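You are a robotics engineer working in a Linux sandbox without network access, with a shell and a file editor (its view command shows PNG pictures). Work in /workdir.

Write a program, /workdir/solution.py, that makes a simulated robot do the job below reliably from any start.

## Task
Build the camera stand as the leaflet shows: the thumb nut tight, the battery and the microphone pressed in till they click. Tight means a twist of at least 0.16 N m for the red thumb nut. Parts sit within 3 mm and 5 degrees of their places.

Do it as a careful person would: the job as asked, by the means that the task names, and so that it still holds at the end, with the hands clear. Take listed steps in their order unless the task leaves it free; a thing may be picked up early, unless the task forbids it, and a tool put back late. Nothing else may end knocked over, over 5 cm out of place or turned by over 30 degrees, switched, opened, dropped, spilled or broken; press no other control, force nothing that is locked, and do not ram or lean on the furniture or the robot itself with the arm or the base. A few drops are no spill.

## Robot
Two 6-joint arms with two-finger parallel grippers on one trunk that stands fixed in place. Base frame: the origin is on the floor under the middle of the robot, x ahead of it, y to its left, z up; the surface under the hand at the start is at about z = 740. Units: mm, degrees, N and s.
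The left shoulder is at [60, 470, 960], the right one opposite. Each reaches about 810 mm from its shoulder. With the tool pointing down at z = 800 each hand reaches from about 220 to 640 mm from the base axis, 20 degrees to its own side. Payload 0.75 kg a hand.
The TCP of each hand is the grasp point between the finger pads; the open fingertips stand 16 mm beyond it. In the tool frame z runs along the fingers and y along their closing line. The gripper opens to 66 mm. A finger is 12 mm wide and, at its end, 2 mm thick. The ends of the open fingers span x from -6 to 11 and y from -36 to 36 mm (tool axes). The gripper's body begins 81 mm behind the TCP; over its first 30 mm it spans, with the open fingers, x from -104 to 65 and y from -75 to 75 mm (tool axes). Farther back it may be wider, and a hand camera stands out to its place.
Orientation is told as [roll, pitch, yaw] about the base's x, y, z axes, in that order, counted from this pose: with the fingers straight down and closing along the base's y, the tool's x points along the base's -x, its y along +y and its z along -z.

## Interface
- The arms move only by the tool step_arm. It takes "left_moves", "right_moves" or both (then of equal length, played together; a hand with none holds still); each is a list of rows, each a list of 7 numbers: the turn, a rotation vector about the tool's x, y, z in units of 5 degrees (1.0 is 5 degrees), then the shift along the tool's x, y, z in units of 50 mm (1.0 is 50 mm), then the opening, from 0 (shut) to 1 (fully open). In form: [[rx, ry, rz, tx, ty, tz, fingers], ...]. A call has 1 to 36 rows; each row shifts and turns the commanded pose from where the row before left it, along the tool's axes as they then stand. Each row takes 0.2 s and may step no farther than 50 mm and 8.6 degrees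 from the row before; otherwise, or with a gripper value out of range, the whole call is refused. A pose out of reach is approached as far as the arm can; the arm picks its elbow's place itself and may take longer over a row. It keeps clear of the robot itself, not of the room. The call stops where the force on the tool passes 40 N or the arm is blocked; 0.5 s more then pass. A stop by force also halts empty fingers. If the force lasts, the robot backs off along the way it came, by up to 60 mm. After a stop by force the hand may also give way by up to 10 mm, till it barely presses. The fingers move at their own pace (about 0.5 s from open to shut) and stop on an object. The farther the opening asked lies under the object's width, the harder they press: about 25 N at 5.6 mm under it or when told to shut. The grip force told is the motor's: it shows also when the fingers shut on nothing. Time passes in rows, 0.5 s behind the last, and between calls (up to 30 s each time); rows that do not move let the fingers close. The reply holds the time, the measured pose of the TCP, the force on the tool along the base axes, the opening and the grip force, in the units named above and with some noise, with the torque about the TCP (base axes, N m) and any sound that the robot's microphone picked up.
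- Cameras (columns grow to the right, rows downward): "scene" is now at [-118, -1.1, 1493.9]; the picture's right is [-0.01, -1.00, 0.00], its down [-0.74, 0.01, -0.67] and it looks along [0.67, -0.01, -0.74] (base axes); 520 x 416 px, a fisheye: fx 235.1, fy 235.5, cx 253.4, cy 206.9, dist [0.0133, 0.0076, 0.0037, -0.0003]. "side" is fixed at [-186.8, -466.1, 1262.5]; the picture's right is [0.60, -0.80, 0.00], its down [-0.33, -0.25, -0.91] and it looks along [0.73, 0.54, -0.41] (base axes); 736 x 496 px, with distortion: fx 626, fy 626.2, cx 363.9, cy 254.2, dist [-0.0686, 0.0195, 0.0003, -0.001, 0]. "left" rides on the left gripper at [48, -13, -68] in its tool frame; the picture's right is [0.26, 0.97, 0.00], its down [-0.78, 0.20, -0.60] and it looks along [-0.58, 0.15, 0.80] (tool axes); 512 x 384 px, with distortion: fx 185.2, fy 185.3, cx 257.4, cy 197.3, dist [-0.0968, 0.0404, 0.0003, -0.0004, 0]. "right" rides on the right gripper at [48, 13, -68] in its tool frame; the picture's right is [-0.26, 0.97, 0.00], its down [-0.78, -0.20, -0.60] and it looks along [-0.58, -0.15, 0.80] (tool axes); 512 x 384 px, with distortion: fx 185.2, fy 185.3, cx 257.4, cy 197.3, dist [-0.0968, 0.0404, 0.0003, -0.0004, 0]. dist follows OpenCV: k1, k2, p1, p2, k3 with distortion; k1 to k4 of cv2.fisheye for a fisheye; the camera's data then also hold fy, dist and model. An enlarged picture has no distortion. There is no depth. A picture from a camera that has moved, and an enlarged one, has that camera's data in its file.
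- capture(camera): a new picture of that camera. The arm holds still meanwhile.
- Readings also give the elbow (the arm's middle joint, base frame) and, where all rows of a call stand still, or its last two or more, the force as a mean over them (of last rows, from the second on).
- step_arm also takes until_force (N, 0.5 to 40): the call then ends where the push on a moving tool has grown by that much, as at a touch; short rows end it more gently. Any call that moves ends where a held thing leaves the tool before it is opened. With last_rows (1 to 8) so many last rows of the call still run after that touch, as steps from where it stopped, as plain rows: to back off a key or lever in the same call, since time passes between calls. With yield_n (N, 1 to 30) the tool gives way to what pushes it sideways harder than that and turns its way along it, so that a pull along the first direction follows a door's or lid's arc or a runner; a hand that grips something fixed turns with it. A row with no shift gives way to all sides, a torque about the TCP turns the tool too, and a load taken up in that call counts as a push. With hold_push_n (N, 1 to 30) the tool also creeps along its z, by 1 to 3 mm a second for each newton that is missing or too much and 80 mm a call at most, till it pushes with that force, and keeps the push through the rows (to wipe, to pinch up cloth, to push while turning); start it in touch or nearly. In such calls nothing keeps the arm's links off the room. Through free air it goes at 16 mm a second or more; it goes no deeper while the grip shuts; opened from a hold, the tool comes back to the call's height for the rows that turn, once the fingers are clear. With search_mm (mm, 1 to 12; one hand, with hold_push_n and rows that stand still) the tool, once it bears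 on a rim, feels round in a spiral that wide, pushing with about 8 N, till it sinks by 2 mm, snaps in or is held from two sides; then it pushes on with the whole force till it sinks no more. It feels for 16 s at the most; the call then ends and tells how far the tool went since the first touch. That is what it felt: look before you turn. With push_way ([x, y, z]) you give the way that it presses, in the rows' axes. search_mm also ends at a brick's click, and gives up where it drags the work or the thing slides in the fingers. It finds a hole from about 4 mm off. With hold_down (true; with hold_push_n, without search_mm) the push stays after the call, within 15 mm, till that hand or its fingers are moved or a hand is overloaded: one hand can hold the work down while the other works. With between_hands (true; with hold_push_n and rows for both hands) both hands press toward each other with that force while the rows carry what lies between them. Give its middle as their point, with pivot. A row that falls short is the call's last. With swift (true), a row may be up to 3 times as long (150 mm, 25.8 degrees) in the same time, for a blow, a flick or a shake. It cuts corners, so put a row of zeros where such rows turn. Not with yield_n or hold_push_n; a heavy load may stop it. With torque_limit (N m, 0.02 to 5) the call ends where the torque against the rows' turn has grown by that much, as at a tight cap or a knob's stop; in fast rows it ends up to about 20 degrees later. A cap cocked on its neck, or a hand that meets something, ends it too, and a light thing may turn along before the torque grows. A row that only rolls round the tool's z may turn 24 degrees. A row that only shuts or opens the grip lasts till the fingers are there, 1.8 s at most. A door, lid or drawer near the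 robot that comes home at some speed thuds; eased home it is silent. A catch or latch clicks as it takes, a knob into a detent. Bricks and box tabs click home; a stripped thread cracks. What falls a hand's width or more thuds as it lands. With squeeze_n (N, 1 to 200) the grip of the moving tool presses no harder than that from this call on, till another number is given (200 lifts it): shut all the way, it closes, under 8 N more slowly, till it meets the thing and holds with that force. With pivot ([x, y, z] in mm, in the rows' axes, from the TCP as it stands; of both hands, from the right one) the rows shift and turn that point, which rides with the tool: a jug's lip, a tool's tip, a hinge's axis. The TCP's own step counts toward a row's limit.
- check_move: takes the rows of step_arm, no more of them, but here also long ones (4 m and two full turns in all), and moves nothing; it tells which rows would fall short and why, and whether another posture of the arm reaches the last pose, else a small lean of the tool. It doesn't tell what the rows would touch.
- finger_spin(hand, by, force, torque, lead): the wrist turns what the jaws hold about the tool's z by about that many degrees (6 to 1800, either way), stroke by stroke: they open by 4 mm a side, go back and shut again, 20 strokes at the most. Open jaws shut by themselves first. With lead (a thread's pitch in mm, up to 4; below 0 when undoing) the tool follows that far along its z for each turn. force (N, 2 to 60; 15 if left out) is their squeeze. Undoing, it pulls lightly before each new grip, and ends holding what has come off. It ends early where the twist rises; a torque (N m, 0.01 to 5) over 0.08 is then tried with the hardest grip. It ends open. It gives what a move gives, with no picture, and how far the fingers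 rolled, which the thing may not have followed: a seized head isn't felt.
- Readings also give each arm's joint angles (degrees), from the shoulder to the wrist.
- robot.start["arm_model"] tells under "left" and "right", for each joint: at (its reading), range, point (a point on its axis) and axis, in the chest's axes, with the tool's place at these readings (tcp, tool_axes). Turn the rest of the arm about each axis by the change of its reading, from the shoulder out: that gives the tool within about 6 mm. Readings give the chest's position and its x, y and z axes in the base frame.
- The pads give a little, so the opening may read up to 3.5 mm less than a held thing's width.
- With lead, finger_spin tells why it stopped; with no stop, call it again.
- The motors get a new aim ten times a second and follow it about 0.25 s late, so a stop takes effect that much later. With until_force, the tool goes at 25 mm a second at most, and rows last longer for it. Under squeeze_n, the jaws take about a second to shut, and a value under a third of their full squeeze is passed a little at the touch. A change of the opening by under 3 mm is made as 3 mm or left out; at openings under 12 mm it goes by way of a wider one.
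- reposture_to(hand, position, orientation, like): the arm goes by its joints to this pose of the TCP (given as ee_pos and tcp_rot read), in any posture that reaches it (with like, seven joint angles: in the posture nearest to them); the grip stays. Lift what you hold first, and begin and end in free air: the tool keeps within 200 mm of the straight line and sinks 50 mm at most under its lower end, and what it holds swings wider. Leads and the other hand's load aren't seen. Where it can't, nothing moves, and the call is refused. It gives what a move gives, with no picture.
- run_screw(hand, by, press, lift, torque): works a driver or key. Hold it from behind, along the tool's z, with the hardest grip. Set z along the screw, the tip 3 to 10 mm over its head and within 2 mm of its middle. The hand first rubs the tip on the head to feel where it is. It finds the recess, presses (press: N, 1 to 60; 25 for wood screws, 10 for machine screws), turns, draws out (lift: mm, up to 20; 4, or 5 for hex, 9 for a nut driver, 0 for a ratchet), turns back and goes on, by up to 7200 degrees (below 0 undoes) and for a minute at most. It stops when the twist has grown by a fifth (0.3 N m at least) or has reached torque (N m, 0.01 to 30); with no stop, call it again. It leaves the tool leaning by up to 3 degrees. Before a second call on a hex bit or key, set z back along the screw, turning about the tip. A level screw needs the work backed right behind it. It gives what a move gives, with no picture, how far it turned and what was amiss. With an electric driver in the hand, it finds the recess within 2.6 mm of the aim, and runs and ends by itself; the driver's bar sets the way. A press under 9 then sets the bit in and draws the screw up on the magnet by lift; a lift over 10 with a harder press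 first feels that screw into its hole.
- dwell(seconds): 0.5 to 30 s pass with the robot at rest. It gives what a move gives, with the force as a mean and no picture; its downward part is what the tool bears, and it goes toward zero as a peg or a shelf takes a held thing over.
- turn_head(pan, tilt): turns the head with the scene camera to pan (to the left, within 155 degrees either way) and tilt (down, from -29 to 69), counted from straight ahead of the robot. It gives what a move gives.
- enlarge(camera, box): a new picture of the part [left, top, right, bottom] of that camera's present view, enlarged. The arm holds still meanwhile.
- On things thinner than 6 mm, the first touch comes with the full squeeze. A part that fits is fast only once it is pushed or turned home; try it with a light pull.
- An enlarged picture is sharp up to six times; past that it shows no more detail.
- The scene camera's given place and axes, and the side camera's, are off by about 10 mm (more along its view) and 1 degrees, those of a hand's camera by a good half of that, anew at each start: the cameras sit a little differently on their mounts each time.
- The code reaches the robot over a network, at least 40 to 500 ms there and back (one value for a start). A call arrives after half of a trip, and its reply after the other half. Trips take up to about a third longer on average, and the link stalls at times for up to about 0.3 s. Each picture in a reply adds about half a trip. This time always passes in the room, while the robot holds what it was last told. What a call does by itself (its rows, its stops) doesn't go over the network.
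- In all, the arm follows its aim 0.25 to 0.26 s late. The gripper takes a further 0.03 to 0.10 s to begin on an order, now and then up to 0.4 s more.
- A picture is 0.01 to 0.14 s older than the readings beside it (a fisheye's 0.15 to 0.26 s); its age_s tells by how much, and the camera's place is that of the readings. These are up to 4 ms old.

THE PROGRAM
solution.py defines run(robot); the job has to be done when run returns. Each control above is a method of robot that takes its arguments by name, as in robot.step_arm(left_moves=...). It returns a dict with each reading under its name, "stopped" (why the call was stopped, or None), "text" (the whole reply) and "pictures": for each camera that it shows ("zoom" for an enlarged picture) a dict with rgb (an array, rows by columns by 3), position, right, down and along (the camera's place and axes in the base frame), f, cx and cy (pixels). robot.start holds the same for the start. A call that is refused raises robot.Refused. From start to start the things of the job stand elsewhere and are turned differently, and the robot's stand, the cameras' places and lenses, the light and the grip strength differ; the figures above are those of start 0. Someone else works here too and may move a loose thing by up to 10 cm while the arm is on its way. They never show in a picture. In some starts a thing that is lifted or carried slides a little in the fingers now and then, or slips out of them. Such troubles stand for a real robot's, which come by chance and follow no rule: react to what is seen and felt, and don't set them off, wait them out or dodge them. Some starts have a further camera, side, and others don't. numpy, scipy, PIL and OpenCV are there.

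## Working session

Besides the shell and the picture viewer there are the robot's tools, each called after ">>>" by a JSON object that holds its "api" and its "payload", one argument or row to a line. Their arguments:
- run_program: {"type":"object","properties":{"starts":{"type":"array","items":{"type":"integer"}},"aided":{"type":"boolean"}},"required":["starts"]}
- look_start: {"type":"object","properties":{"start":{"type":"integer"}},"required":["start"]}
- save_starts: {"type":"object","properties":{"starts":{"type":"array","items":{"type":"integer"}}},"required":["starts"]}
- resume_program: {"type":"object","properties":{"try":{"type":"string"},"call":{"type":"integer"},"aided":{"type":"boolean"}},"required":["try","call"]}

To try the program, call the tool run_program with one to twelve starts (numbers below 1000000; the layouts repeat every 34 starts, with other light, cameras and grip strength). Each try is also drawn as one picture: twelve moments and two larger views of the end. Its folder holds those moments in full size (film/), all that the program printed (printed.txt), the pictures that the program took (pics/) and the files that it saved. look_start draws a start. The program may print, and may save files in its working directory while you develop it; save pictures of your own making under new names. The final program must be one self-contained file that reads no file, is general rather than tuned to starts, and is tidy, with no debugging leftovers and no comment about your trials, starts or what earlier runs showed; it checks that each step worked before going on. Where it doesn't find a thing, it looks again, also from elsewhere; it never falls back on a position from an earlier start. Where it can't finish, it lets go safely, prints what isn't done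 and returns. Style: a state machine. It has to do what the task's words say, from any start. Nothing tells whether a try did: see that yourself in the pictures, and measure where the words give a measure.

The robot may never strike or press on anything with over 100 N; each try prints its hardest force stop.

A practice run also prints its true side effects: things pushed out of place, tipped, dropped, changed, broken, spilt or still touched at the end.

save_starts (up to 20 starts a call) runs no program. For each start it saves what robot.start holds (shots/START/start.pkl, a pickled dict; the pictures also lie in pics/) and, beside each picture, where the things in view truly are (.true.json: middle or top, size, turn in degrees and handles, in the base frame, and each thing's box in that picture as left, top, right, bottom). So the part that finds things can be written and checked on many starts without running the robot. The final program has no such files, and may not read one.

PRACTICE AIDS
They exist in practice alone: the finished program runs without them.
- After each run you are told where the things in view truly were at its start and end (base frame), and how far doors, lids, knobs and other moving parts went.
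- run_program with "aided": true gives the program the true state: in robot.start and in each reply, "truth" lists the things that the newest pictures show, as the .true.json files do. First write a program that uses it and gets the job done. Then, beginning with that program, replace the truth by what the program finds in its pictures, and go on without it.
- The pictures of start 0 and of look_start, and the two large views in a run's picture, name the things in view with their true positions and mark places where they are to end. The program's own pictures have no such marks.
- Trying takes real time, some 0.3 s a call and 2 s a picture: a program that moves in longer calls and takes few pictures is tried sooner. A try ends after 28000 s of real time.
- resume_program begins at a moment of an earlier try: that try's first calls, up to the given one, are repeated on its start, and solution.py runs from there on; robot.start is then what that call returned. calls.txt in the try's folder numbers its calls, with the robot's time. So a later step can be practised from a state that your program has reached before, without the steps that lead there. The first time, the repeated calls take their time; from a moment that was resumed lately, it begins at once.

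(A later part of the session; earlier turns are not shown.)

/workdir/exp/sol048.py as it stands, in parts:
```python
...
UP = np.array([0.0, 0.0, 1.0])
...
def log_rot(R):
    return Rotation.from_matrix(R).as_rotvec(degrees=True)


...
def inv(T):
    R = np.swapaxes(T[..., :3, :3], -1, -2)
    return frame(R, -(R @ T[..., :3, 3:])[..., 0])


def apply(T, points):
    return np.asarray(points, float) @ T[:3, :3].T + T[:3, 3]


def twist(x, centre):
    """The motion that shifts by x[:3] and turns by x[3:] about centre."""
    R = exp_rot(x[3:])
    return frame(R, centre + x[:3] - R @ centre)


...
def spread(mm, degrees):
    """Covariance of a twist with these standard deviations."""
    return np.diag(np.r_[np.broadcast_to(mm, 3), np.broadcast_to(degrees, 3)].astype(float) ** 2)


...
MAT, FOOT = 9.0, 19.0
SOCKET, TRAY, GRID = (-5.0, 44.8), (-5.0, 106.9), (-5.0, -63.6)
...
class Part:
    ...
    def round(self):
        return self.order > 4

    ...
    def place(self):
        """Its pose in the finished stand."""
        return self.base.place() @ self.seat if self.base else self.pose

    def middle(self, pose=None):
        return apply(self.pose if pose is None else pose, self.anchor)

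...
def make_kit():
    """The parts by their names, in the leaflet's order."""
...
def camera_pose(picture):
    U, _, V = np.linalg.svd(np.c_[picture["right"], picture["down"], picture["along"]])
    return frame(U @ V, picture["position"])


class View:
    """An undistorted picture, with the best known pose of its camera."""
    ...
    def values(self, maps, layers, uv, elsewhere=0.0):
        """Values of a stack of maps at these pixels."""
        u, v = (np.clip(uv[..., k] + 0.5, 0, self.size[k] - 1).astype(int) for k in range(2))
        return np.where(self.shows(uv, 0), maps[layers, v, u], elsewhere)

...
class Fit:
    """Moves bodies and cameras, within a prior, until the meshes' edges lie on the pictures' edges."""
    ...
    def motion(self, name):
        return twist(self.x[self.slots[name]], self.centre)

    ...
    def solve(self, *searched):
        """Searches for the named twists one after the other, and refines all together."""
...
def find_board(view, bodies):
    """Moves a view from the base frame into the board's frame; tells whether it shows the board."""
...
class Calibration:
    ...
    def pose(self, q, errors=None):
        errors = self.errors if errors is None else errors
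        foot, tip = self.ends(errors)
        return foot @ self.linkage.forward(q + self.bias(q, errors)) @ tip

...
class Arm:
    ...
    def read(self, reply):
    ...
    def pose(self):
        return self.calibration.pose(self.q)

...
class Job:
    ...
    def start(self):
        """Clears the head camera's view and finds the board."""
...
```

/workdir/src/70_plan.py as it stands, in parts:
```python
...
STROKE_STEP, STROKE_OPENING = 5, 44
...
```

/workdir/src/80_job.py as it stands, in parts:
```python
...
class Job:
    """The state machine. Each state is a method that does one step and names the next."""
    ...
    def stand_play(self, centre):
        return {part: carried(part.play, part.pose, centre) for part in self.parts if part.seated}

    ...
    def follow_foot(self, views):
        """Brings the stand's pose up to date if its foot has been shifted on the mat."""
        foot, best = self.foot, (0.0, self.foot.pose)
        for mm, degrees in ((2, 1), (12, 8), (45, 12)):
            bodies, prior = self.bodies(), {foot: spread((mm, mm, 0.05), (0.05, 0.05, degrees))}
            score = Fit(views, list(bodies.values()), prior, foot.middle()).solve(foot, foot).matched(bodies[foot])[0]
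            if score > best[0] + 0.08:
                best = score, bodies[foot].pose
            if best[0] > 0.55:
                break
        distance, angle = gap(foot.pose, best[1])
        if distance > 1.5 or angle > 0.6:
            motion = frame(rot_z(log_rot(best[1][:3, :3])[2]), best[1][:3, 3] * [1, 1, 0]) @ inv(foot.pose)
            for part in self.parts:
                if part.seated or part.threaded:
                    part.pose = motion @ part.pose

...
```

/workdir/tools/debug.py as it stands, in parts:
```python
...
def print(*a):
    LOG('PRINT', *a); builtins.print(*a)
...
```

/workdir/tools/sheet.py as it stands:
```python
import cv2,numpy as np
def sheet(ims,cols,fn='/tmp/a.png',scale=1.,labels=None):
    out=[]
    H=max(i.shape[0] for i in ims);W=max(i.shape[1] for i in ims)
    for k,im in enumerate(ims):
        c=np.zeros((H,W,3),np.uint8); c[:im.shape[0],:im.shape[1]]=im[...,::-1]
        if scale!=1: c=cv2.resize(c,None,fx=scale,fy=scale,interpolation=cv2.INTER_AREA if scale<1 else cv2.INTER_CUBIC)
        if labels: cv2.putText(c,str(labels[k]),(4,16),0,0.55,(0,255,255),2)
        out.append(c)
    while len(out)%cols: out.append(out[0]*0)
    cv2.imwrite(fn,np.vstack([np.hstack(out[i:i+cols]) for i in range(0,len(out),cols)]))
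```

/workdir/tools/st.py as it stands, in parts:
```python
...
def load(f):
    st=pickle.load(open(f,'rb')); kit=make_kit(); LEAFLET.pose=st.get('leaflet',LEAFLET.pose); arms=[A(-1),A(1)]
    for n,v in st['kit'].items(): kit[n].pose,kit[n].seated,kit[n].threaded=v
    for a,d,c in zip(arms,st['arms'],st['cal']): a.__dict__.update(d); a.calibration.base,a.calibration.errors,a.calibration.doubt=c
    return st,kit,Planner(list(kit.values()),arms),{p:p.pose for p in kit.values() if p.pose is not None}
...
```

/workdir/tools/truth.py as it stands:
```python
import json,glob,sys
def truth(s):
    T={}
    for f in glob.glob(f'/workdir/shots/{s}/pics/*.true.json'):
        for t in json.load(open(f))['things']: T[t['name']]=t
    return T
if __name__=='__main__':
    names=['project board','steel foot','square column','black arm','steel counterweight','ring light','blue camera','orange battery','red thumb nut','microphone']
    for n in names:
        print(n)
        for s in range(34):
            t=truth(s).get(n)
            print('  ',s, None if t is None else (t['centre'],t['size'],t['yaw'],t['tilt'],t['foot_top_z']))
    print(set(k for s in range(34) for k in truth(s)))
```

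```bash
cd /workdir && cat > solution.py <<'X'
def run(robot):
    print(" | ".join(l for l in robot.start["text"].splitlines() if not l.startswith(("right_", "chest", "head", "left_elbow", "left joints"))))
X
sed -n '1,/^class Move/p' src/70_plan.py
```

```text
# ---------------------------------------------------------------- the gripper, and what is in its way

FINGERTIP = 16.0
# The rail, the motor, the bracket and the camera: x, y and z ranges in the tool's frame.
HOUSING = np.array([[-26, 30, -75, 75, -105, -78], [-34, 22, -22, 22, -160, -105], [-106, -34, -23, 23, -142, -100],
                    [28, 68, -26, 26, -92, -60]], float)
# Room that is kept round the fingertips, the fingers, the housing and the arm's links: as a rule, where it is tight,
# and as a last resort, when a fingertip may touch the table.
ROOM, SNUG, GRAZING = (2.0, 6.0, 13.0, 48.0), (1.0, 3.0, 6.0, 42.0), (-2.5, 3.0, 6.0, 42.0)
PLAYS = 6.0, 9.0, 13.0, 20.0
# How far a way may lead in toward the shoulder, and up, near its ends.
DETOURS = np.array([(0, 50), (0, 110), (0, 200), (70, 40), (70, 130), (150, 80), (150, 200)], float)
# The front edge of the robot's platform, with some room: x and z in the base frame.
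PLATFORM = 198.0, 846.0
CELL, CORNER, CELLS = 2.0, np.array([-320.0, -700.0]), np.array([380, 700])


def finger_section(z, width):
    """The corners of a finger's cross-section at height z of the tool's frame."""
    back = FINGERTIP - max(z, -45)
    x0, x1, y0, y1 = -1.4 - 0.36 * back, 8.5 + 0.31 * back, 0.07 * back, 1.6 + 0.38 * back
    return rect((x1 - x0) / 2, (y1 - y0) / 2, z, (x0 + x1) / 2, (width + y0 + y1) / 2)


def fingers_mesh(width):
    mesh = Mesh()
    for side in (1, -1):
        mesh.loft(BLACK, *[(finger_section(z, width) * [1, side, 1])[::side] for z in (-80, -45, -15, FINGERTIP)])
    return mesh


def fingertips_mesh(width):
    """The exact outline of the fingers' ends, by which a hand camera finds its place on the tool."""
    mesh = Mesh()
    root = np.array([[16.1, 16.5, -20], [-15, 14, -20], [-13.5, 3.26, -20], [18.3, 2.1, -20]])
    for side in (1, -1):
        sections = root + [0, width / 2, 0], finger_section(FINGERTIP, width)
        mesh.loft(BLACK, *[(section * [1, side, 1])[::side] for section in sections])
    keep = mesh.ends[:, :, 2].max(1) > 0
    mesh.ends, mesh.sides, mesh.sharp = mesh.ends[keep], mesh.sides[keep], np.zeros(keep.sum(), bool)
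    return mesh


def gripper_mesh(width):
    mesh = fingers_mesh(width).lathe(BLACK, (40, -260), (40, -160), n=8)
    for box in HOUSING:
        mesh.box(BLACK, *box)
    return mesh


@functools.lru_cache(None)
def gripper_points(width):
    """Points on the gripper, each with the number of the room that it needs."""
    points, rooms = [], []
    for z in (16, 11, 6, 0, -7, -15, -25, -35, -45, -62):
        section = finger_section(z, width)
        section = np.r_[section, (section[[0, 2]] + section[[1, 3]]) / 2]
        points += [section, section * [1, -1, 1]]
        rooms += [0 if z > -30 else 1] * 12
    for box in HOUSING:
        ticks = [np.linspace(a, b, int((b - a) / 26) + 2) for a, b in box.reshape(3, 2)]
        grid = np.array(list(itertools.product(ticks[0], ticks[1], box[4:])))
        points.append(grid)
        rooms += [2] * len(grid)
    points.append(np.array([[0, 0, -165], [0, 0, -200.0]]))
    return np.concatenate(points), np.array(rooms + [3, 3])


def fouls(points, width):
    """Whether any of these points of the tool's frame is in the way of jaws that close to this width."""
    x, y, z = points.T
    back = FINGERTIP - z
    hit = (back > -2) & (x > -2.5 - 0.36 * back) & (x < 9.5 + 0.31 * back) \
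        & (np.abs(y) > width / 2 + 2 + 0.07 * back) & (np.abs(y) < width / 2 + 14 + 0.38 * back)
    for box in HOUSING:
        hit |= np.all((points > box[::2] - 12) & (points < box[1::2] + 12), 1)
    return hit.any()


class Relief:
    """The heights of all that stands on the table, widened by each of the rooms."""

    def __init__(self, things, room=ROOM):
        grid = CORNER + CELL * np.moveaxis(np.indices(CELLS), 0, -1)
        behind, along = np.moveaxis((grid - LEAFLET.pose[:2, 3]) @ LEAFLET.pose[:2, :2], -1, 0)
        leaflet = np.clip((behind + 8) / np.tan(np.radians(LEAFLET_LEAN)), 0, 280) * (np.abs(along) < 218)
        top = np.maximum(ground(grid), leaflet).astype(np.float32)
        for part, pose in things.items():
            points = apply(pose, np.r_[part.skin, part.corners])
            np.maximum.at(top, self.cells(points), points[:, 2])
        discs = [cv2.getStructuringElement(cv2.MORPH_ELLIPSE, (2 * int(max(r, 0) / CELL) + 1,) * 2) for r in room]
        self.tops = np.array([cv2.dilate(top, disc) + 0.7 * r for disc, r in zip(discs, room)], np.float32)
        self.top = cv2.dilate(top, np.ones((3, 3), np.uint8))

    @staticmethod
    def cells(points):
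        ij = np.clip((points[..., :2] - CORNER) / CELL + 0.5, 0, CELLS - 1).astype(int)
        return ij[..., 0], ij[..., 1]

    def clearance(self, poses, points, rooms):
        """For each pose, by how much these points clear what is under them."""
        poses = poses.astype(np.float32)
        placed = points.astype(np.float32) @ np.swapaxes(poses[:, :3, :3], 1, 2) + poses[:, None, :3, 3]
        return (placed[..., 2] - self.tops[(rooms,) + self.cells(placed)]).min(1)

    def play(self, tools, width):
        """For each pose of the tool, how much wider than width its jaws can come and go; 0 if it has no room."""
        plays = np.zeros(len(tools))
        live = np.flatnonzero(self.clearance(tools, *gripper_points(round(width))) > 0)
        for play in PLAYS:
            points = gripper_points(round(min(width + play, FULL_OPENING)))
            for back in (0, 15, 40):
                live = live[self.clearance(tools[live] @ shift(z=-back), *points) > 0]
            plays[live] = play
        return plays

    def arm_clearance(self, arm, q, width, load=None):
        """The clearance of an arm at these joint positions, with the points of what it holds."""
        elbow, wrist, _ = arm.linkage.links(q)
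        poses = arm.calibration.pose(q)
        points, rooms = gripper_points(round(width))
        if load is not None:
            points, rooms = np.r_[points, load], np.r_[rooms, np.ones(len(load), int)]
        forearm = wrist[:, None] + np.linspace(0, 1, 7)[:, None] * (elbow - wrist)[:, None]
        forearm = apply(arm.calibration.base, forearm)
        in_base = inv(arm.calibration.base) @ poses
        ahead, above = (in_base[:, k, :3] @ points.T + in_base[:, k, 3:] - edge for k, edge in zip((0, 2), PLATFORM))
        return np.min([self.clearance(poses, points, rooms),
                       (forearm[..., 2] - self.tops[(3,) + self.cells(forearm)] - 15).min(1),
                       np.maximum(ahead, above + np.clip(ahead, -60, 0)).min(1)], 0)

    def route(self, arm, goal, width, load=None):
        """A path of joint positions to the goal that keeps clear of everything."""
        def detours(q):
            T = arm.linkage.forward(q)
            inward = unit((arm.linkage.shoulder - T[:3, 3]) * [1, 1, 0])
            moved = frame(p=DETOURS @ np.array([inward, UP])) @ T
            return [q, *np.clip(arm.linkage.inverse(moved), JOINT_RANGE[0] - 5, JOINT_RANGE[1] + 2)]

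        wanted = min(30, self.arm_clearance(arm, np.array([arm.q, goal]), width, load).min() - 2)
        best = (-np.inf, None, None)
        for vias in itertools.product(detours(arm.q), detours(goal)):
            corners = [arm.q, *vias, goal]
            path = np.concatenate([np.linspace(a, b, int(np.abs(b - a).max() / 1.5) + 2)[1:]
                                   for a, b in zip(corners, corners[1:])])
            from_ends = np.minimum(np.abs(path - arm.q).max(1), np.abs(path - goal).max(1))
            clearance = self.arm_clearance(arm, path, width, load)
            short = np.minimum(wanted + 2.5 * from_ends, 40) - clearance
            score = -max(short.max(), 0) - 0.05 * len(path)
            if score > best[0]:
                best = (score, path, clearance.min())
        if best[2] < min(wanted, 0) - 3:
            raise Setback(f"no free way for the {arm.name} arm")
        return best[1]


# ---------------------------------------------------------------- choosing grasps

BACK_OFF = 65.0
SHALLOW = 4.5
REGRASP_COST = 4.0
STROKE_STEP, STROKE_OPENING = 5, 44


def discomfort(q):
    """Grows as the joints near their limits or a singular posture; infinite beyond them."""
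    margin = np.minimum(q - JOINT_RANGE[0], JOINT_RANGE[1] - q) / [10, 12, 25, 60, 25, 25]
    return np.where(margin.min(-1) < 0, np.inf, np.sum(np.maximum(1 - margin, 0) ** 2, -1))


class Grasps:
    """Ways to hold a part: poses[k, i] is the tool's pose in the part's frame, for its twin i."""

    def __init__(self, poses, widths, costs):
        self.poses, self.widths, self.costs = np.array(poses), np.array(widths), np.array(costs)

    @classmethod
    def of(cls, part):
        poses, widths, costs = [], [], []
        skin = np.r_[part.skin, part.corners]
        for (rank, (point, axis, width)), shy in itertools.product(enumerate(part.pinches), (0.0, SHALLOW)):
            for y, angle in itertools.product((axis, -axis), np.arange(0, 360, 5.0)):
                z = exp_rot(angle * y) @ np.cross(y, np.eye(3)[int(abs(y[0]) > 0.5)])
                G = frame(np.c_[np.cross(y, z), y, z], point) @ shift(*-PINCH - shy * UP)
                known = poses and np.abs(np.array(poses) - G).max((2, 3)).min() < 1e-3
                if not known and not fouls(apply(inv(G), skin), width):
                    poses.append(part.twins @ G)
                    widths.append(width)
                    costs.append(0.3 * rank + (not 10 < width < 50) + 0.4 * shy)
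        return cls(poses, widths, costs)

    def like(self, grasp):
        """Which of these grasps resemble that one."""
        return np.sum(self.poses[..., :3, :3] * grasp[:3, :3], (2, 3)).max(1) > 1 + 2 * np.cos(np.radians(20))

    def rate(self, arm, pose, relief, rise, play, steepest):
        """The cost of each grasp on the part at a pose, where the jaws should have this play; and its best twin."""
        tools = (pose @ self.poses).reshape(-1, 4, 4)
        kinds = np.repeat(np.arange(len(self.poses)), self.poses.shape[1])
        tilt = np.degrees(np.arccos(np.clip(-tools[:, 2, 2], -1, 1)))
        cost = np.where(tilt < steepest, (tilt / 45) ** 2 + 0.3 * (tools[:, 2, 0] > 0.1), np.inf)
        for moved in (lambda T: T, lambda T: shift(z=rise) @ T, lambda T: T @ shift(z=-BACK_OFF)):
            live = np.flatnonzero(np.isfinite(cost))
            cost[live] += discomfort(arm.calibration.joints(moved(tools[live]), exact=False)) / 2
        for width in np.unique(self.widths):
            live = np.flatnonzero(np.isfinite(cost) & (self.widths[kinds] == width))
            plays = relief.play(tools[live], width)
            cost[live] += np.where(plays > 0, 1.2 * np.maximum(1 - plays / play, 0), np.inf)
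            live = live[plays > 0]
            clear = np.minimum(*(relief.arm_clearance(arm, arm.joints(tools[live] @ shift(z=-back)), width)
                                 for back in (0, BACK_OFF)))
            cost[live] += np.where(clear < 0, np.inf, 0.5 * np.exp(-np.abs(clear) / 2))
        cost = cost.reshape(self.poses.shape[:2])
        return cost.min(1) + self.costs / 2, cost.argmin(1)


class Move:
```

>>> {"api": "resume_program", "payload": {
  "try": "048_start1025",
  "call": 365
}}

```text
start 1025: the program ran to its end; ended at 798 s after 0 calls; force stops 0; side effects: none; picture: runs/049_start1025/film.png
truly, at the start (base frame, mm): square column middle [548.0, 522.0, 836.0], turned -90.0 degrees; black arm middle [471.0, 395.0, 767.0], turned 0.0 degrees; steel counterweight middle [554.0, -248.0, 757.0], turned -76.0 degrees; ring light middle [639.0, -138.0, 756.0], turned 86.0 degrees; blue camera middle [601.0, 187.0, 770.0], turned -170.0 degrees; orange battery middle [289.0, 340.0, 753.0], turned -72.0 degrees; red thumb nut middle [296.0, -48.0, 747.0], turned -169.0 degrees; microphone middle [385.0, -50.0, 770.0], turned 108.0 degrees; steel foot middle [468.0, 163.0, 771.0], turned -90.0 degrees; project board middle [473.0, 160.0, 759.0], turned -90.0 degrees; leaflet middle [804.0, 164.0, 873.0], turned -96.0 degrees
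truly, at the end (base frame, mm): square column middle [468.0, 204.0, 846.0], turned -90.0 degrees; black arm middle [468.0, 152.0, 916.0], turned -90.0 degrees; steel counterweight middle [554.0, -249.0, 757.0], turned -76.0 degrees; ring light middle [639.0, -138.0, 756.0], turned 86.0 degrees; blue camera middle [601.0, 187.0, 770.0], turned -170.0 degrees; orange battery middle [468.0, 267.0, 772.0], turned -90.0 degrees; red thumb nut middle [468.0, 203.0, 930.0], turned -74.0 degrees; microphone middle [385.0, -49.0, 770.0], turned 106.0 degrees; steel foot middle [468.0, 162.0, 771.0], turned -90.0 degrees; project board middle [473.0, 160.0, 759.0], turned -90.0 degrees; leaflet middle [804.0, 164.0, 873.0], turned -96.0 degrees
time_s: 798.2 | left_ee_pos: [468.1, 206.9, 939.6] | left_tcp_rot: [0.2, 4.6, 162.3] | left_force: [-3.6, 1.2, -0.6] | left_torque: [-0.06, -0.04, 0.02] | left_width: 43.7 | left_finger_force: 0.0 | left_joint angles: [33.2, 24.4, 0.0, 79.1, -1.1, 72.0, -164.2]
```

>>> {"api": "resume_program", "payload": {
  "try": "048_start1025",
  "call": 366
}}

```text
start 1025: the program ran to its end; ended at 806 s after 0 calls; force stops 0; side effects: rig arm is still touched; rig nut is still touched; picture: runs/050_start1025/film.png
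truly, at the start (base frame, mm): square column middle [548.0, 522.0, 836.0], turned -90.0 degrees; black arm middle [471.0, 395.0, 767.0], turned 0.0 degrees; steel counterweight middle [554.0, -248.0, 757.0], turned -76.0 degrees; ring light middle [639.0, -138.0, 756.0], turned 86.0 degrees; blue camera middle [601.0, 187.0, 770.0], turned -170.0 degrees; orange battery middle [289.0, 340.0, 753.0], turned -72.0 degrees; red thumb nut middle [296.0, -48.0, 747.0], turned -169.0 degrees; microphone middle [385.0, -50.0, 770.0], turned 108.0 degrees; steel foot middle [468.0, 163.0, 771.0], turned -90.0 degrees; project board middle [473.0, 160.0, 759.0], turned -90.0 degrees; leaflet middle [804.0, 164.0, 873.0], turned -96.0 degrees
truly, at the end (base frame, mm): square column middle [480.0, 180.0, 846.0], turned -90.0 degrees; black arm middle [482.0, 127.0, 917.0], turned -89.0 degrees; steel counterweight middle [554.0, -249.0, 757.0], turned -76.0 degrees; ring light middle [639.0, -138.0, 756.0], turned 86.0 degrees; blue camera middle [601.0, 187.0, 770.0], turned -170.0 degrees; orange battery middle [479.0, 243.0, 772.0], turned -91.0 degrees; red thumb nut middle [481.0, 177.0, 930.0], turned -64.0 degrees; microphone middle [385.0, -49.0, 770.0], turned 106.0 degrees; steel foot middle [478.0, 139.0, 771.0], turned -91.0 degrees; project board middle [473.0, 160.0, 759.0], turned -90.0 degrees; leaflet middle [804.0, 164.0, 873.0], turned -96.0 degrees
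time_s: 806.1 | left_ee_pos: [476.8, 209.3, 937.3] | left_tcp_rot: [-0.1, 6.2, -34.7] | left_force: [-12.9, 11.3, -0.1] | left_torque: [-0.45, -0.02, -0.92] | left_width: 44.0 | left_finger_force: 1.7 | left_joint angles: [32.1, 33.7, 0.0, 64.0, -0.1, 88.5, -2.6]
```

```bash
cd /workdir && cat > solution.py <<'X'
import numpy as np, cv2
def run(robot):
    a = robot.enlarge(camera="scene", box=[165, 105, 252, 192])["pictures"]["zoom"]["rgb"]
    b = robot.capture(camera="left")["pictures"]["left"]["rgb"]
    b = np.pad(b, ((0, a.shape[0] - b.shape[0]), (0, 0), (0, 0)))
    cv2.imwrite("look.png", (255 * (np.hstack([a, b])[..., ::-1] / 255.) ** 0.6).astype(np.uint8))
X
```

```text
(no output)
```

>>> {"api": "resume_program", "payload": {
  "try": "048_start1025",
  "call": 365
}}

```text
start 1025: the program ran to its end; ended at 799 s after 2 calls; force stops 0; side effects: none; picture: runs/051_start1025/film.png
truly, at the start (base frame, mm): square column middle [548.0, 522.0, 836.0], turned -90.0 degrees; black arm middle [471.0, 395.0, 767.0], turned 0.0 degrees; steel counterweight middle [554.0, -248.0, 757.0], turned -76.0 degrees; ring light middle [639.0, -138.0, 756.0], turned 86.0 degrees; blue camera middle [601.0, 187.0, 770.0], turned -170.0 degrees; orange battery middle [289.0, 340.0, 753.0], turned -72.0 degrees; red thumb nut middle [296.0, -48.0, 747.0], turned -169.0 degrees; microphone middle [385.0, -50.0, 770.0], turned 108.0 degrees; steel foot middle [468.0, 163.0, 771.0], turned -90.0 degrees; project board middle [473.0, 160.0, 759.0], turned -90.0 degrees; leaflet middle [804.0, 164.0, 873.0], turned -96.0 degrees
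truly, at the end (base frame, mm): square column middle [468.0, 204.0, 846.0], turned -90.0 degrees; black arm middle [468.0, 152.0, 916.0], turned -90.0 degrees; steel counterweight middle [554.0, -249.0, 757.0], turned -76.0 degrees; ring light middle [639.0, -138.0, 756.0], turned 86.0 degrees; blue camera middle [601.0, 187.0, 770.0], turned -170.0 degrees; orange battery middle [468.0, 267.0, 772.0], turned -90.0 degrees; red thumb nut middle [468.0, 203.0, 930.0], turned -74.0 degrees; microphone middle [385.0, -49.0, 770.0], turned 106.0 degrees; steel foot middle [468.0, 162.0, 771.0], turned -90.0 degrees; project board middle [473.0, 160.0, 759.0], turned -90.0 degrees; leaflet middle [804.0, 164.0, 873.0], turned -96.0 degrees
```

>>> {"api": "resume_program", "payload": {
  "try": "048_start1025",
  "call": 366
}}

```text
start 1025: the program ran to its end; ended at 807 s after 2 calls; force stops 0; side effects: rig arm is still touched; rig nut is still touched; picture: runs/052_start1025/film.png
truly, at the start (base frame, mm): square column middle [548.0, 522.0, 836.0], turned -90.0 degrees; black arm middle [471.0, 395.0, 767.0], turned 0.0 degrees; steel counterweight middle [554.0, -248.0, 757.0], turned -76.0 degrees; ring light middle [639.0, -138.0, 756.0], turned 86.0 degrees; blue camera middle [601.0, 187.0, 770.0], turned -170.0 degrees; orange battery middle [289.0, 340.0, 753.0], turned -72.0 degrees; red thumb nut middle [296.0, -48.0, 747.0], turned -169.0 degrees; microphone middle [385.0, -50.0, 770.0], turned 108.0 degrees; steel foot middle [468.0, 163.0, 771.0], turned -90.0 degrees; project board middle [473.0, 160.0, 759.0], turned -90.0 degrees; leaflet middle [804.0, 164.0, 873.0], turned -96.0 degrees
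truly, at the end (base frame, mm): square column middle [480.0, 180.0, 846.0], turned -90.0 degrees; black arm middle [482.0, 127.0, 917.0], turned -89.0 degrees; steel counterweight middle [554.0, -249.0, 757.0], turned -76.0 degrees; ring light middle [639.0, -138.0, 756.0], turned 86.0 degrees; blue camera middle [601.0, 187.0, 770.0], turned -170.0 degrees; orange battery middle [479.0, 243.0, 772.0], turned -91.0 degrees; red thumb nut middle [481.0, 177.0, 930.0], turned -63.0 degrees; microphone middle [385.0, -49.0, 770.0], turned 106.0 degrees; steel foot middle [478.0, 139.0, 771.0], turned -91.0 degrees; project board middle [473.0, 160.0, 759.0], turned -90.0 degrees; leaflet middle [804.0, 164.0, 873.0], turned -96.0 degrees
```

```bash
cd /workdir && cp exp/sol048.py solution.py && python3 -c "
import cv2,numpy as np
cv2.imwrite('/tmp/l.jpg',np.vstack([cv2.imread('runs/05%d_start1025/look.png'%k) for k in (1,2)]))"
```

```text
(no output)
```

View /tmp/l.jpg

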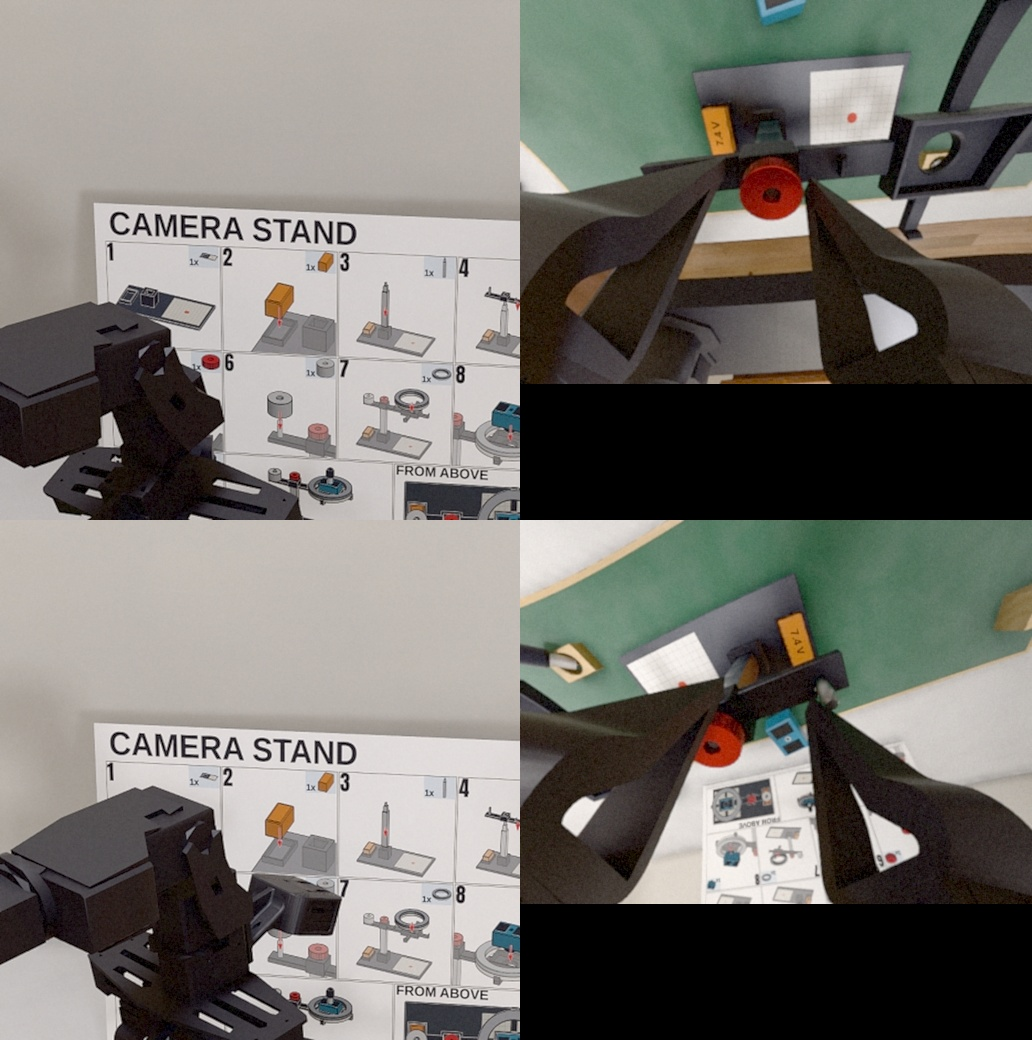

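```bash
cd /workdir && python3 - <<'X'
import glob,re,numpy as np,pickle,os
print('run  to_turn_at_tight  tilt | z of nut-in-jaws over the last 3 strokes (min..max) | lowest fingertip over hub top')
rows=[]
for f in sorted(glob.glob('runs/03[3-7]_start*/raw.pkl')+glob.glob('runs/045_start*/raw.pkl')):
    R=pickle.load(open(f,'rb'))
    if not R or R[-1]['to_turn']>400: continue
    last=[r for r in R if r['n']>=R[-1]['n']-3]
    tips=np.array([[x,y,16,1.] for x in(-1.4,8.5) for y in(-15,15)])
    z=np.array([(r['pose']@tips.T)[2].min() for r in last])-181.0
    tilt=np.degrees(np.arccos(-R[-1]['grasp'][2,2]))
    rows.append((R[-1]['to_turn'],tilt,z.min(),z.max(),R[-1]['n']))
rows=np.array(rows); np.set_printoptions(precision=1,suppress=True,linewidth=200)
print(len(rows)); print('to_turn',np.sort(rows[:,0])); 
o=np.argsort(rows[:,2]); print('zmin',rows[o,2]); print('zmax',rows[o,3]); print('tilt',rows[o,1]); print('strokes',rows[o,4])
X
grep -n "STROKE_OPENING" src/*.py
```

```text
run  to_turn_at_tight  tilt | z of nut-in-jaws over the last 3 strokes (min..max) | lowest fingertip over hub top
21
to_turn [-37.5 -15.  -10.   -7.5  -7.5  -5.   -2.5  -2.5  -2.5   0.    0.    0.    0.    0.    2.5   2.5   2.5   2.5   5.    7.5  10. ]
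zmin [0.6 0.8 1.4 1.9 1.9 1.9 2.1 2.2 2.4 2.5 2.7 3.1 3.4 3.8 4.3 4.5 4.7 5.  5.2 5.6 6. ]
zmax [ 6.1  8.7  5.9  6.   6.2  5.8  8.3  6.8  5.6  9.6  8.3  6.8  7.9  9.1  8.6  8.6  9.4  9.3  9.2  7.7 10.4]
tilt [25.  0. 25.  5. 35. 35.  5. 30. 40.  0. 10. 20. 35.  0.  5.  0. 10.  5. 10. 15.  0.]
strokes [16.  8. 16. 13. 19. 17.  8. 14. 19.  8.  8.  9. 17.  8.  8.  8.  8.  8.  8.  8.  8.]
src/70_plan.py:162:STROKE_STEP, STROKE_OPENING = 5, 44
src/70_plan.py:378:    free = (relief.clearance(tools, *gripper_points(STROKE_OPENING + 2)) > 0) & (discomfort(q) < 1.2) & (q[:, 2] > 36)
src/80_job.py:599:        arm.opening = STROKE_OPENING + 6
src/80_job.py:625:            arm.grip(STROKE_OPENING)
```

```bash
cd /workdir && sed -n '/^class Body/,$p' src/40_vision.py | sed -n '/^class Fit/,$p'; sed -n '1,60p' tools/dev.py | cut -c1-220; ls runs/048_start1025/pics | grep png | sort -n | tail -48 | head -6
```

```text
class Fit:
    """Moves bodies and cameras, within a prior, until the meshes' edges lie on the pictures' edges."""

    def __init__(self, views, bodies, priors, centre, count=350):
        self.views, self.bodies, self.centre, self.count = views, bodies, np.array(centre, float), count
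        self.slots = {name: slice(6 * i, 6 * i + 6) for i, name in enumerate(priors)}
        self.prior = np.zeros((6 * len(priors),) * 2)
        for name, covariance in priors.items():
            self.prior[self.slots[name], self.slots[name]] = covariance + np.eye(6) * 1e-8
        self.things = views + bodies
        self.start = [thing.pose for thing in self.things]
        self.x, self.covariance = np.zeros(len(self.prior)), self.prior
        self.support = {}

    def mixer(self, nodes):
        M = np.zeros((6, len(self.x)))
        for name in nodes:
            if name in self.slots:
                M[:, self.slots[name]] += np.eye(6)
        return M

    def motion(self, name):
        return twist(self.x[self.slots[name]], self.centre)

    def set(self, x):
        self.x = x
        for thing, pose in zip(self.things, self.start):
            for name in reversed(thing.nodes):
                if name in self.slots:
                    pose = self.motion(name) @ pose
            thing.pose = pose

    def outlines(self, count, moving=None):
        found = []
        for view in self.views:
            for body in self.bodies:
                M = self.mixer(body.nodes) - self.mixer(view.nodes)
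                if body.fitted and (M if moving is None else M[:, self.slots[moving]]).any():
                    outline = Outline(view, body, self.bodies, self.centre, count)
                    if len(outline.uv) > 3:
                        outline.flow = outline.flow @ M
                        found.append(outline)
        return found

    def search(self, name, tries=1500):
        """Coarse-to-fine random search of one twist's prior; gives a few distinct best guesses."""
        outlines, slot = self.outlines(self.count // 3, name), self.slots[name]
        if not outlines:
            return [self.x]
        rng = np.random.default_rng(0)
        root = np.linalg.cholesky(self.prior[slot, slot])
        flows = [(o.flow[:, :, slot] @ root).astype(np.float32) for o in outlines]
        blur = max(np.sqrt(np.mean(np.sum(flow ** 2, (1, 2)))) for flow in flows)
        start = np.linalg.solve(root, self.x[slot])
        z, scale = start[None], 1.2
        while True:
            reach = int(np.clip(2 ** np.round(np.log2(blur * scale / 3)), 1, 16))
            noise = scale * rng.standard_normal((tries, 6))
            noise[:len(z)] = 0
            z = z[np.arange(tries) % len(z)] + noise
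            moves = (z - start).astype(np.float32)
            score = -0.5 * np.sum(z * z, 1) * (0.6 if reach < 3 else 0.15)
            for o, flow in zip(outlines, flows):
                u, v = (np.clip(o.uv[:, k] + 0.5 + moves @ flow[:, k].T, 0, o.view.size[k] - 1).astype(int)
                        for k in range(2))
                score += o.view.edge_maps(reach)[o.turn, v, u].sum(1) / 255 * min(o.spacing, 12) / 8
            z = z[np.argsort(-score)]
            if blur * scale < 2.5:
                break
            z, scale = z[:40], scale * 0.6
        across = np.concatenate([np.einsum("nk,nkp->np", o.normal, flow) for o, flow in zip(outlines, flows)])
        best = [z[0]]
        for guess in z[1:300]:
            if len(best) < 3 and min(np.sqrt(np.mean((across @ (guess - b)) ** 2)) for b in best) > 2.5:
                best.append(guess)
        guesses = np.tile(self.x, (len(best), 1))
        guesses[:, slot] = np.array(best) @ root.T
        return guesses

    def refine(self, widths):
        """Matches edges within ever narrower widths (pixels); gives a score of the result."""
        outlines = self.outlines(self.count)
        self.support = {}
        if not outlines:
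            return 0.0
        J = np.concatenate([np.einsum("nk,nkp->np", o.normal, o.flow) for o in outlines])
        offset, strength = (np.concatenate(a) for a in zip(*[o.peaks(int(2.5 * widths[0]) + 2) for o in outlines]))
        worth = np.concatenate([np.full(len(o.uv), min(o.spacing, 12) / 12) for o in outlines])
        stiffness, step = np.linalg.inv(self.prior), np.zeros(len(self.x))
        for width in np.repeat(widths, 3):
            miss = offset - (J @ step)[:, None]
            match = strength * np.exp(-0.5 * (miss / width) ** 2)
            weight = match / (match.sum(1, keepdims=True) + 0.12) * worth[:, None] / max(width, 1.0) ** 2
            H = J.T @ (J * weight.sum(1)[:, None]) + stiffness
            step = step + np.linalg.solve(H, J.T @ np.sum(weight * miss, 1) - stiffness @ (self.x + step))
        self.set(self.x + step)
        self.covariance = np.linalg.inv(H)
        hits = np.minimum(1.5 * np.max(strength * np.exp(-0.5 * (miss / 1.2) ** 2), 1), 1)
        for o, part in zip(outlines, np.split(hits, np.cumsum([len(o.uv) for o in outlines]))):
            sums = np.array([o.normal.T * part @ o.normal, o.normal.T @ o.normal]) * o.spacing
            self.support[o.body] = self.support.get(o.body, 0) + sums
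        return float(np.sum(hits * worth)) - 0.5 * self.x @ stiffness @ self.x

    def solve(self, *searched):
        """Searches for the named twists one after the other, and refines all together."""
        for name in searched:
            results = []
            for guess in self.search(name):
                self.set(guess)
                results.append((self.refine((3.0, 2.0, 1.4)), self.x))
            self.set(best_of(results)[1])
        self.refine((2.0, 1.4, 1.0))
        self.refine((1.2, 0.8))
        return self

    def found(self, name):
        """A twist that was fitted, and its covariance."""
        return self.x[self.slots[name]], self.covariance[self.slots[name], self.slots[name]]

    def matched(self, body=None):
        """The share of a body's visible edges that lie on an edge: of all, and of those of the worst direction."""
        nothing = np.array([np.zeros((2, 2)), np.eye(2)])
        hit, whole = sum((sums for b, sums in self.support.items() if body in (None, b)), nothing)
        return np.trace(hit) / np.trace(whole), np.linalg.eigvals(np.linalg.solve(whole, hit)).real.min()


import sys,glob,pickle,json,time,os
sys.path.insert(0,'/workdir/tools')
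from sheet import sheet
from truth import truth
for _f in sorted(glob.glob(os.environ.get('SRC','/workdir/src/*.py'))): exec(compile(open(_f).read(),_f,'exec'))
np.set_printoptions(precision=2,suppress=True,linewidth=170)
def told(p):
    R=np.c_[p['right'],p['down'],p['along']]; U,_,V=np.linalg.svd(R); return frame(U@V,p['position'])
def pinhole(p):
    if 'dist' not in p: return p
    K=np.array([[p['f'],0,p['cx']-.5],[0,p['fy'],p['cy']-.5],[0,0,1]]); N=K.copy(); N[0,0]=N[1,1]=175
    h,w=p['rgb'].shape[:2]
    m=cv2.initUndistortRectifyMap(K,np.array(p['dist']),None,N,(w,h),cv2.CV_32FC1)
    q=dict(p); q['rgb']=cv2.remap(p['rgb'],*m,cv2.INTER_CUBIC); q['f']=175; q.pop('dist'); return q
def overlay(v,bodies,gamma=0.6,scale=1,col=(255,0,255),crop=None):
    im=(255*(v.rgb/255.)**gamma).astype(np.uint8)
    e=cv2.morphologyEx(v.hidden,cv2.MORPH_GRADIENT,np.ones((2,2),np.uint8)); im[e>0]=(0,255,255)
    if scale!=1: im=cv2.resize(im,None,fx=scale,fy=scale,interpolation=cv2.INTER_CUBIC)
    for b in bodies:
        o=Outline(v,b,bodies,np.zeros(3),5000)
        for u in (o.uv+.5)*scale-.5:
            im[int(round(u[1])),int(round(u[0]))]=col
    return im
def plot(panels,W=1400,H=170,out='/tmp/a.png'):
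    ims=[]
    for series in panels:
        im=np.full((H,W,3),255,np.uint8); lo=min(np.min(s) for s in series); hi=max(np.max(s) for s in series)+1e-6
        Y=lambda v:H-8-(v-lo)/(hi-lo)*(H-16)
        cv2.line(im,(0,int(Y(0))),(W,int(Y(0))),(200,200,200)); cv2.line(im,(0,H-1),(W,H-1),(0,0,0))
        for s,c in zip(series,((220,0,0),(0,0,220),(0,150,0),(0,0,0),(200,0,200))):
            p=np.c_[np.linspace(50,W-5,len(s)),Y(np.array(s))].astype(np.int32); cv2.polylines(im,[p],False,c,1,cv2.LINE_AA)
        cv2.putText(im,'%.2f'%hi,(0,14),0,.45,(0,0,0)); cv2.putText(im,'%.2f'%lo,(0,H-6),0,.45,(0,0,0)); ims.append(im)
    cv2.imwrite(out,np.vstack(ims))
370_zoom.png
371_zoom.png
372_zoom.png
418_zoom.png
419_zoom.png
420_zoom.png
```

```bash
cd /workdir && python3 - <<'X'
p='src/80_job.py'; s=open(p).read()
def rep(a,b):
    global s
    assert s.count(a)==1,(a,s.count(a)); s=s.replace(a,b)
rep('''        """Brings the stand's pose up to date if its foot has been shifted on the mat."""
        foot, best = self.foot, (0.0, self.foot.pose)
        for mm, degrees in ((2, 1), (12, 8), (45, 12)):
            bodies, prior = self.bodies(), {foot: spread((mm, mm, 0.05), (0.05, 0.05, degrees))}
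            score = Fit(views, list(bodies.values()), prior, foot.middle()).solve(foot, foot).matched(bodies[foot])[0]
            if score > best[0] + 0.08:
''','''        """Brings the stand's pose up to date if its foot has been shifted or turned on the mat."""
        foot, best, socket = self.foot, (0.0, self.foot.pose), apply(self.foot.pose, (*SOCKET, FOOT))
        for turn, mm, degrees in [(0, 2, 1), (0, 12, 8)] + [(turn, 45, 12) for turn in range(0, 360, 15)]:
            bodies, prior = self.bodies(), {foot: spread((mm, mm, 0.05), (0.05, 0.05, degrees))}
            for body in bodies.values():
                if foot in body.nodes:
                    body.pose = twist(np.r_[np.zeros(3), turn * UP], socket) @ body.pose
            score = Fit(views, list(bodies.values()), prior, socket).solve(foot, foot).matched(bodies[foot])[0]
            if score > best[0] + 0.08:
''')
rep("arm.opening = STROKE_OPENING + 6","arm.opening = STROKE_OPENING")
open(p,'w').write(s)
p='src/70_plan.py'; s=open(p).read()
rep("STROKE_STEP, STROKE_OPENING = 5, 44","# Between strokes the jaws open well beyond the corners of the hub under the nut.\nSTROKE_STEP, STROKE_OPENING = 5, 56")
open(p,'w').write(s)
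X
cat > /tmp/tf.py <<'X'
exec(open('/workdir/tools/dev.py').read())
def load(run,n):
    p=json.load(open(f'/workdir/runs/{run}/pics/{n:03d}_zoom.json')); p['rgb']=cv2.imread(f'/workdir/runs/{run}/pics/{n:03d}_zoom.png')[...,::-1].copy(); return p
def job(run,seated):
    j=Job.__new__(Job); j.kit=make_kit(); j.parts=list(j.kit.values()); j.foot=j.parts[0]; j.foot.pose=j.foot.seat; j.foot.seated=True
    ns=sorted(int(os.path.basename(f).split('_')[0]) for f in glob.glob(f'/workdir/runs/{run}/pics/*_zoom.png'))
    p=load(run,ns[0]); v=View(p,camera_pose(p)); assert find_board(v,list(j.bodies().values())); base=v.pose@inv(camera_pose(p))
    def views(ks):
        nonlocal base
        vs=[View(q,base@camera_pose(q),('scene',)) for q in (load(run,k) for k in ks)]
        fit=Fit(vs,list(j.bodies().values()),{'scene':spread(4,.4) if ks[0]==ns[1] else spread(.5,.1),**j.stand_play(np.zeros(3))},np.zeros(3),count=600).solve('scene'); base=fit.motion('scene')@base; return vs
    views(ns[1:4])
    for q in j.parts[1:seated]: q.pose,q.seated=q.place(),True
    return j,views,ns
_m=Fit.matched
def matched(self,body=None):
    r=_m(self,body); SC.append(r[0]); return r
Fit.matched=matched; SC=[]
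if __name__=='__main__':
    j,views,ns=job('048_start1025',4); vs=views([418,419,420]); SC.clear(); t=time.time(); j.follow_foot(vs)
    print(np.array(SC),time.time()-t, j.foot.pose[:3,3], log_rot(j.foot.pose[:3,:3]), j.kit['column'].pose[:3,3]+[473,160,0])
    for s in (1024,1026,1027,1028,1029,1030,1031,1032,1033,1034,1051):
        j,views,ns=job(f'048_start{s}',9); vs=views(ns[-3:]); SC.clear(); t=time.time(); j.follow_foot(vs)
        print(s,np.array(SC),'%.1f'%(time.time()-t), j.foot.pose[:3,3], log_rot(j.foot.pose[:3,:3])[2].round(1))
X
python3 /tmp/tf.py
```

```text
[0.07 0.17 0.55] 3.026350736618042 [290.86 -77.14   0.  ] [ 0.    0.   -5.85] [763.45 127.94  19.  ]
1024 [0.79] 1.6 [0. 0. 0.] 0.0
1026 [0.79] 1.6 [0. 0. 0.] 0.0
1027 [0.77] 1.6 [0. 0. 0.] 0.0
1028 [0.73] 1.5 [-0.4  -1.33  0.  ] -0.5
1029 [0.82] 1.6 [0. 0. 0.] 0.0
1030 [0.79] 1.5 [0. 0. 0.] 0.0
1031 [0.78] 0.8 [0. 0. 0.] 0.0
1032 [0.74] 0.8 [0. 0. 0.] 0.0
1033 [0.81] 1.6 [0. 0. 0.] 0.0
1034 [0.79] 0.8 [0. 0. 0.] 0.0
1051 [0.79] 0.9 [0. 0. 0.] 0.0
```

```bash
cd /workdir && python3 - <<'X'
p='src/80_job.py'; s=open(p).read()
def rep(a,b):
    global s
    assert s.count(a)==1,(a,s.count(a)); s=s.replace(a,b)
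rep('''            if score > best[0] + 0.08:
                best = score, bodies[foot].pose
''','''            if score > best[0] + 0.08 and np.linalg.norm(apply(bodies[foot].pose, (*SOCKET, FOOT)) - socket) < 110:
                best = score, bodies[foot].pose
''')
open(p,'w').write(s)
X
cat > /tmp/tf2.py <<'X'
__name__='x'
exec(open('/tmp/tf.py').read())
j,views,ns=job('048_start1025',4); vs=views([418,419,420]); SC.clear(); t=time.time(); j.follow_foot(vs)
print(np.array(SC),time.time()-t, j.foot.pose[:3,3], log_rot(j.foot.pose[:3,:3]), j.kit['column'].pose[:3,3]+[473,160,0])
# synthetic: believe that the foot is elsewhere, in pictures of an untouched stand
rng=np.random.default_rng(1)
for s,k in ((1024,9),(1026,9),(1027,9),(1029,9),(1030,9),(1033,9),(1024,1),(1028,1),(1031,1),(1034,1)):
    j,views,ns=job(f'048_start{s}',k); vs=views(ns[-3:] if k==9 else ns[1:4])
    turn,d=rng.uniform(-180,180),rng.uniform(-35,35,2); M=twist(np.r_[d,0,0,0,turn],np.r_[SOCKET,0])
    for q in j.parts[:k]: q.pose=M@q.pose
    SC.clear(); t=time.time(); j.follow_foot(vs)
    print(s,k,'%.0f'%turn,d.round(),'n',len(SC),'max before %.2f last %.2f'%(max(SC[:-1]+[0]),SC[-1]),'%.1fs'%(time.time()-t), j.foot.pose[:3,3].round(1), log_rot(j.foot.pose[:3,:3])[2].round(1))
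X
python3 /tmp/tf2.py
```

```text
[0.07 0.17 0.55 0.48 0.23 0.13 0.23 0.09 0.43 0.79] 10.31860637664795 [47.13 96.32  0.  ] [  0.     0.   127.83] [487.81 224.9   19.  ]
1024 9 4 [ 32. -25.] n 2 max before 0.15 last 0.79 4.3s [ 0.4 -1.   0. ] 0.2
1026 9 162 [-13.  -5.] n 15 max before 0.42 last 0.79 28.6s [ 0.6 -1.4  0. ] 0.0
1027 9 118 [-6.  3.] n 18 max before 0.47 last 0.76 19.3s [ 0.4 -1.4  0. ] 0.2
1029 9 -170 [18.  3.] n 2 max before 0.17 last 0.60 3.1s [-10.5   4.2   0. ] 179.9
1030 9 -61 [ 20. -14.] n 6 max before 0.40 last 0.80 13.2s [ 0.4 -1.2  0. ] 0.0
1033 9 -17 [-26.  -7.] n 2 max before 0.42 last 0.81 5.1s [ 0.6 -1.1  0. ] -0.0
1024 1 -107 [-17.  18.] n 9 max before 0.40 last 0.86 3.8s [-0.1 -0.2  0. ] 0.0
1028 1 -79 [-1. 34.] n 7 max before 0.53 last 0.81 2.6s [-0.4 -0.2  0. ] -0.0
1031 1 166 [16.  3.] n 3 max before 0.32 last 0.56 1.4s [-10.5   4.8   0. ] 180.0
1034 1 -80 [-24.  33.] n 7 max before 0.33 last 0.83 3.1s [ 0.1 -0.2  0. ] -0.0
```

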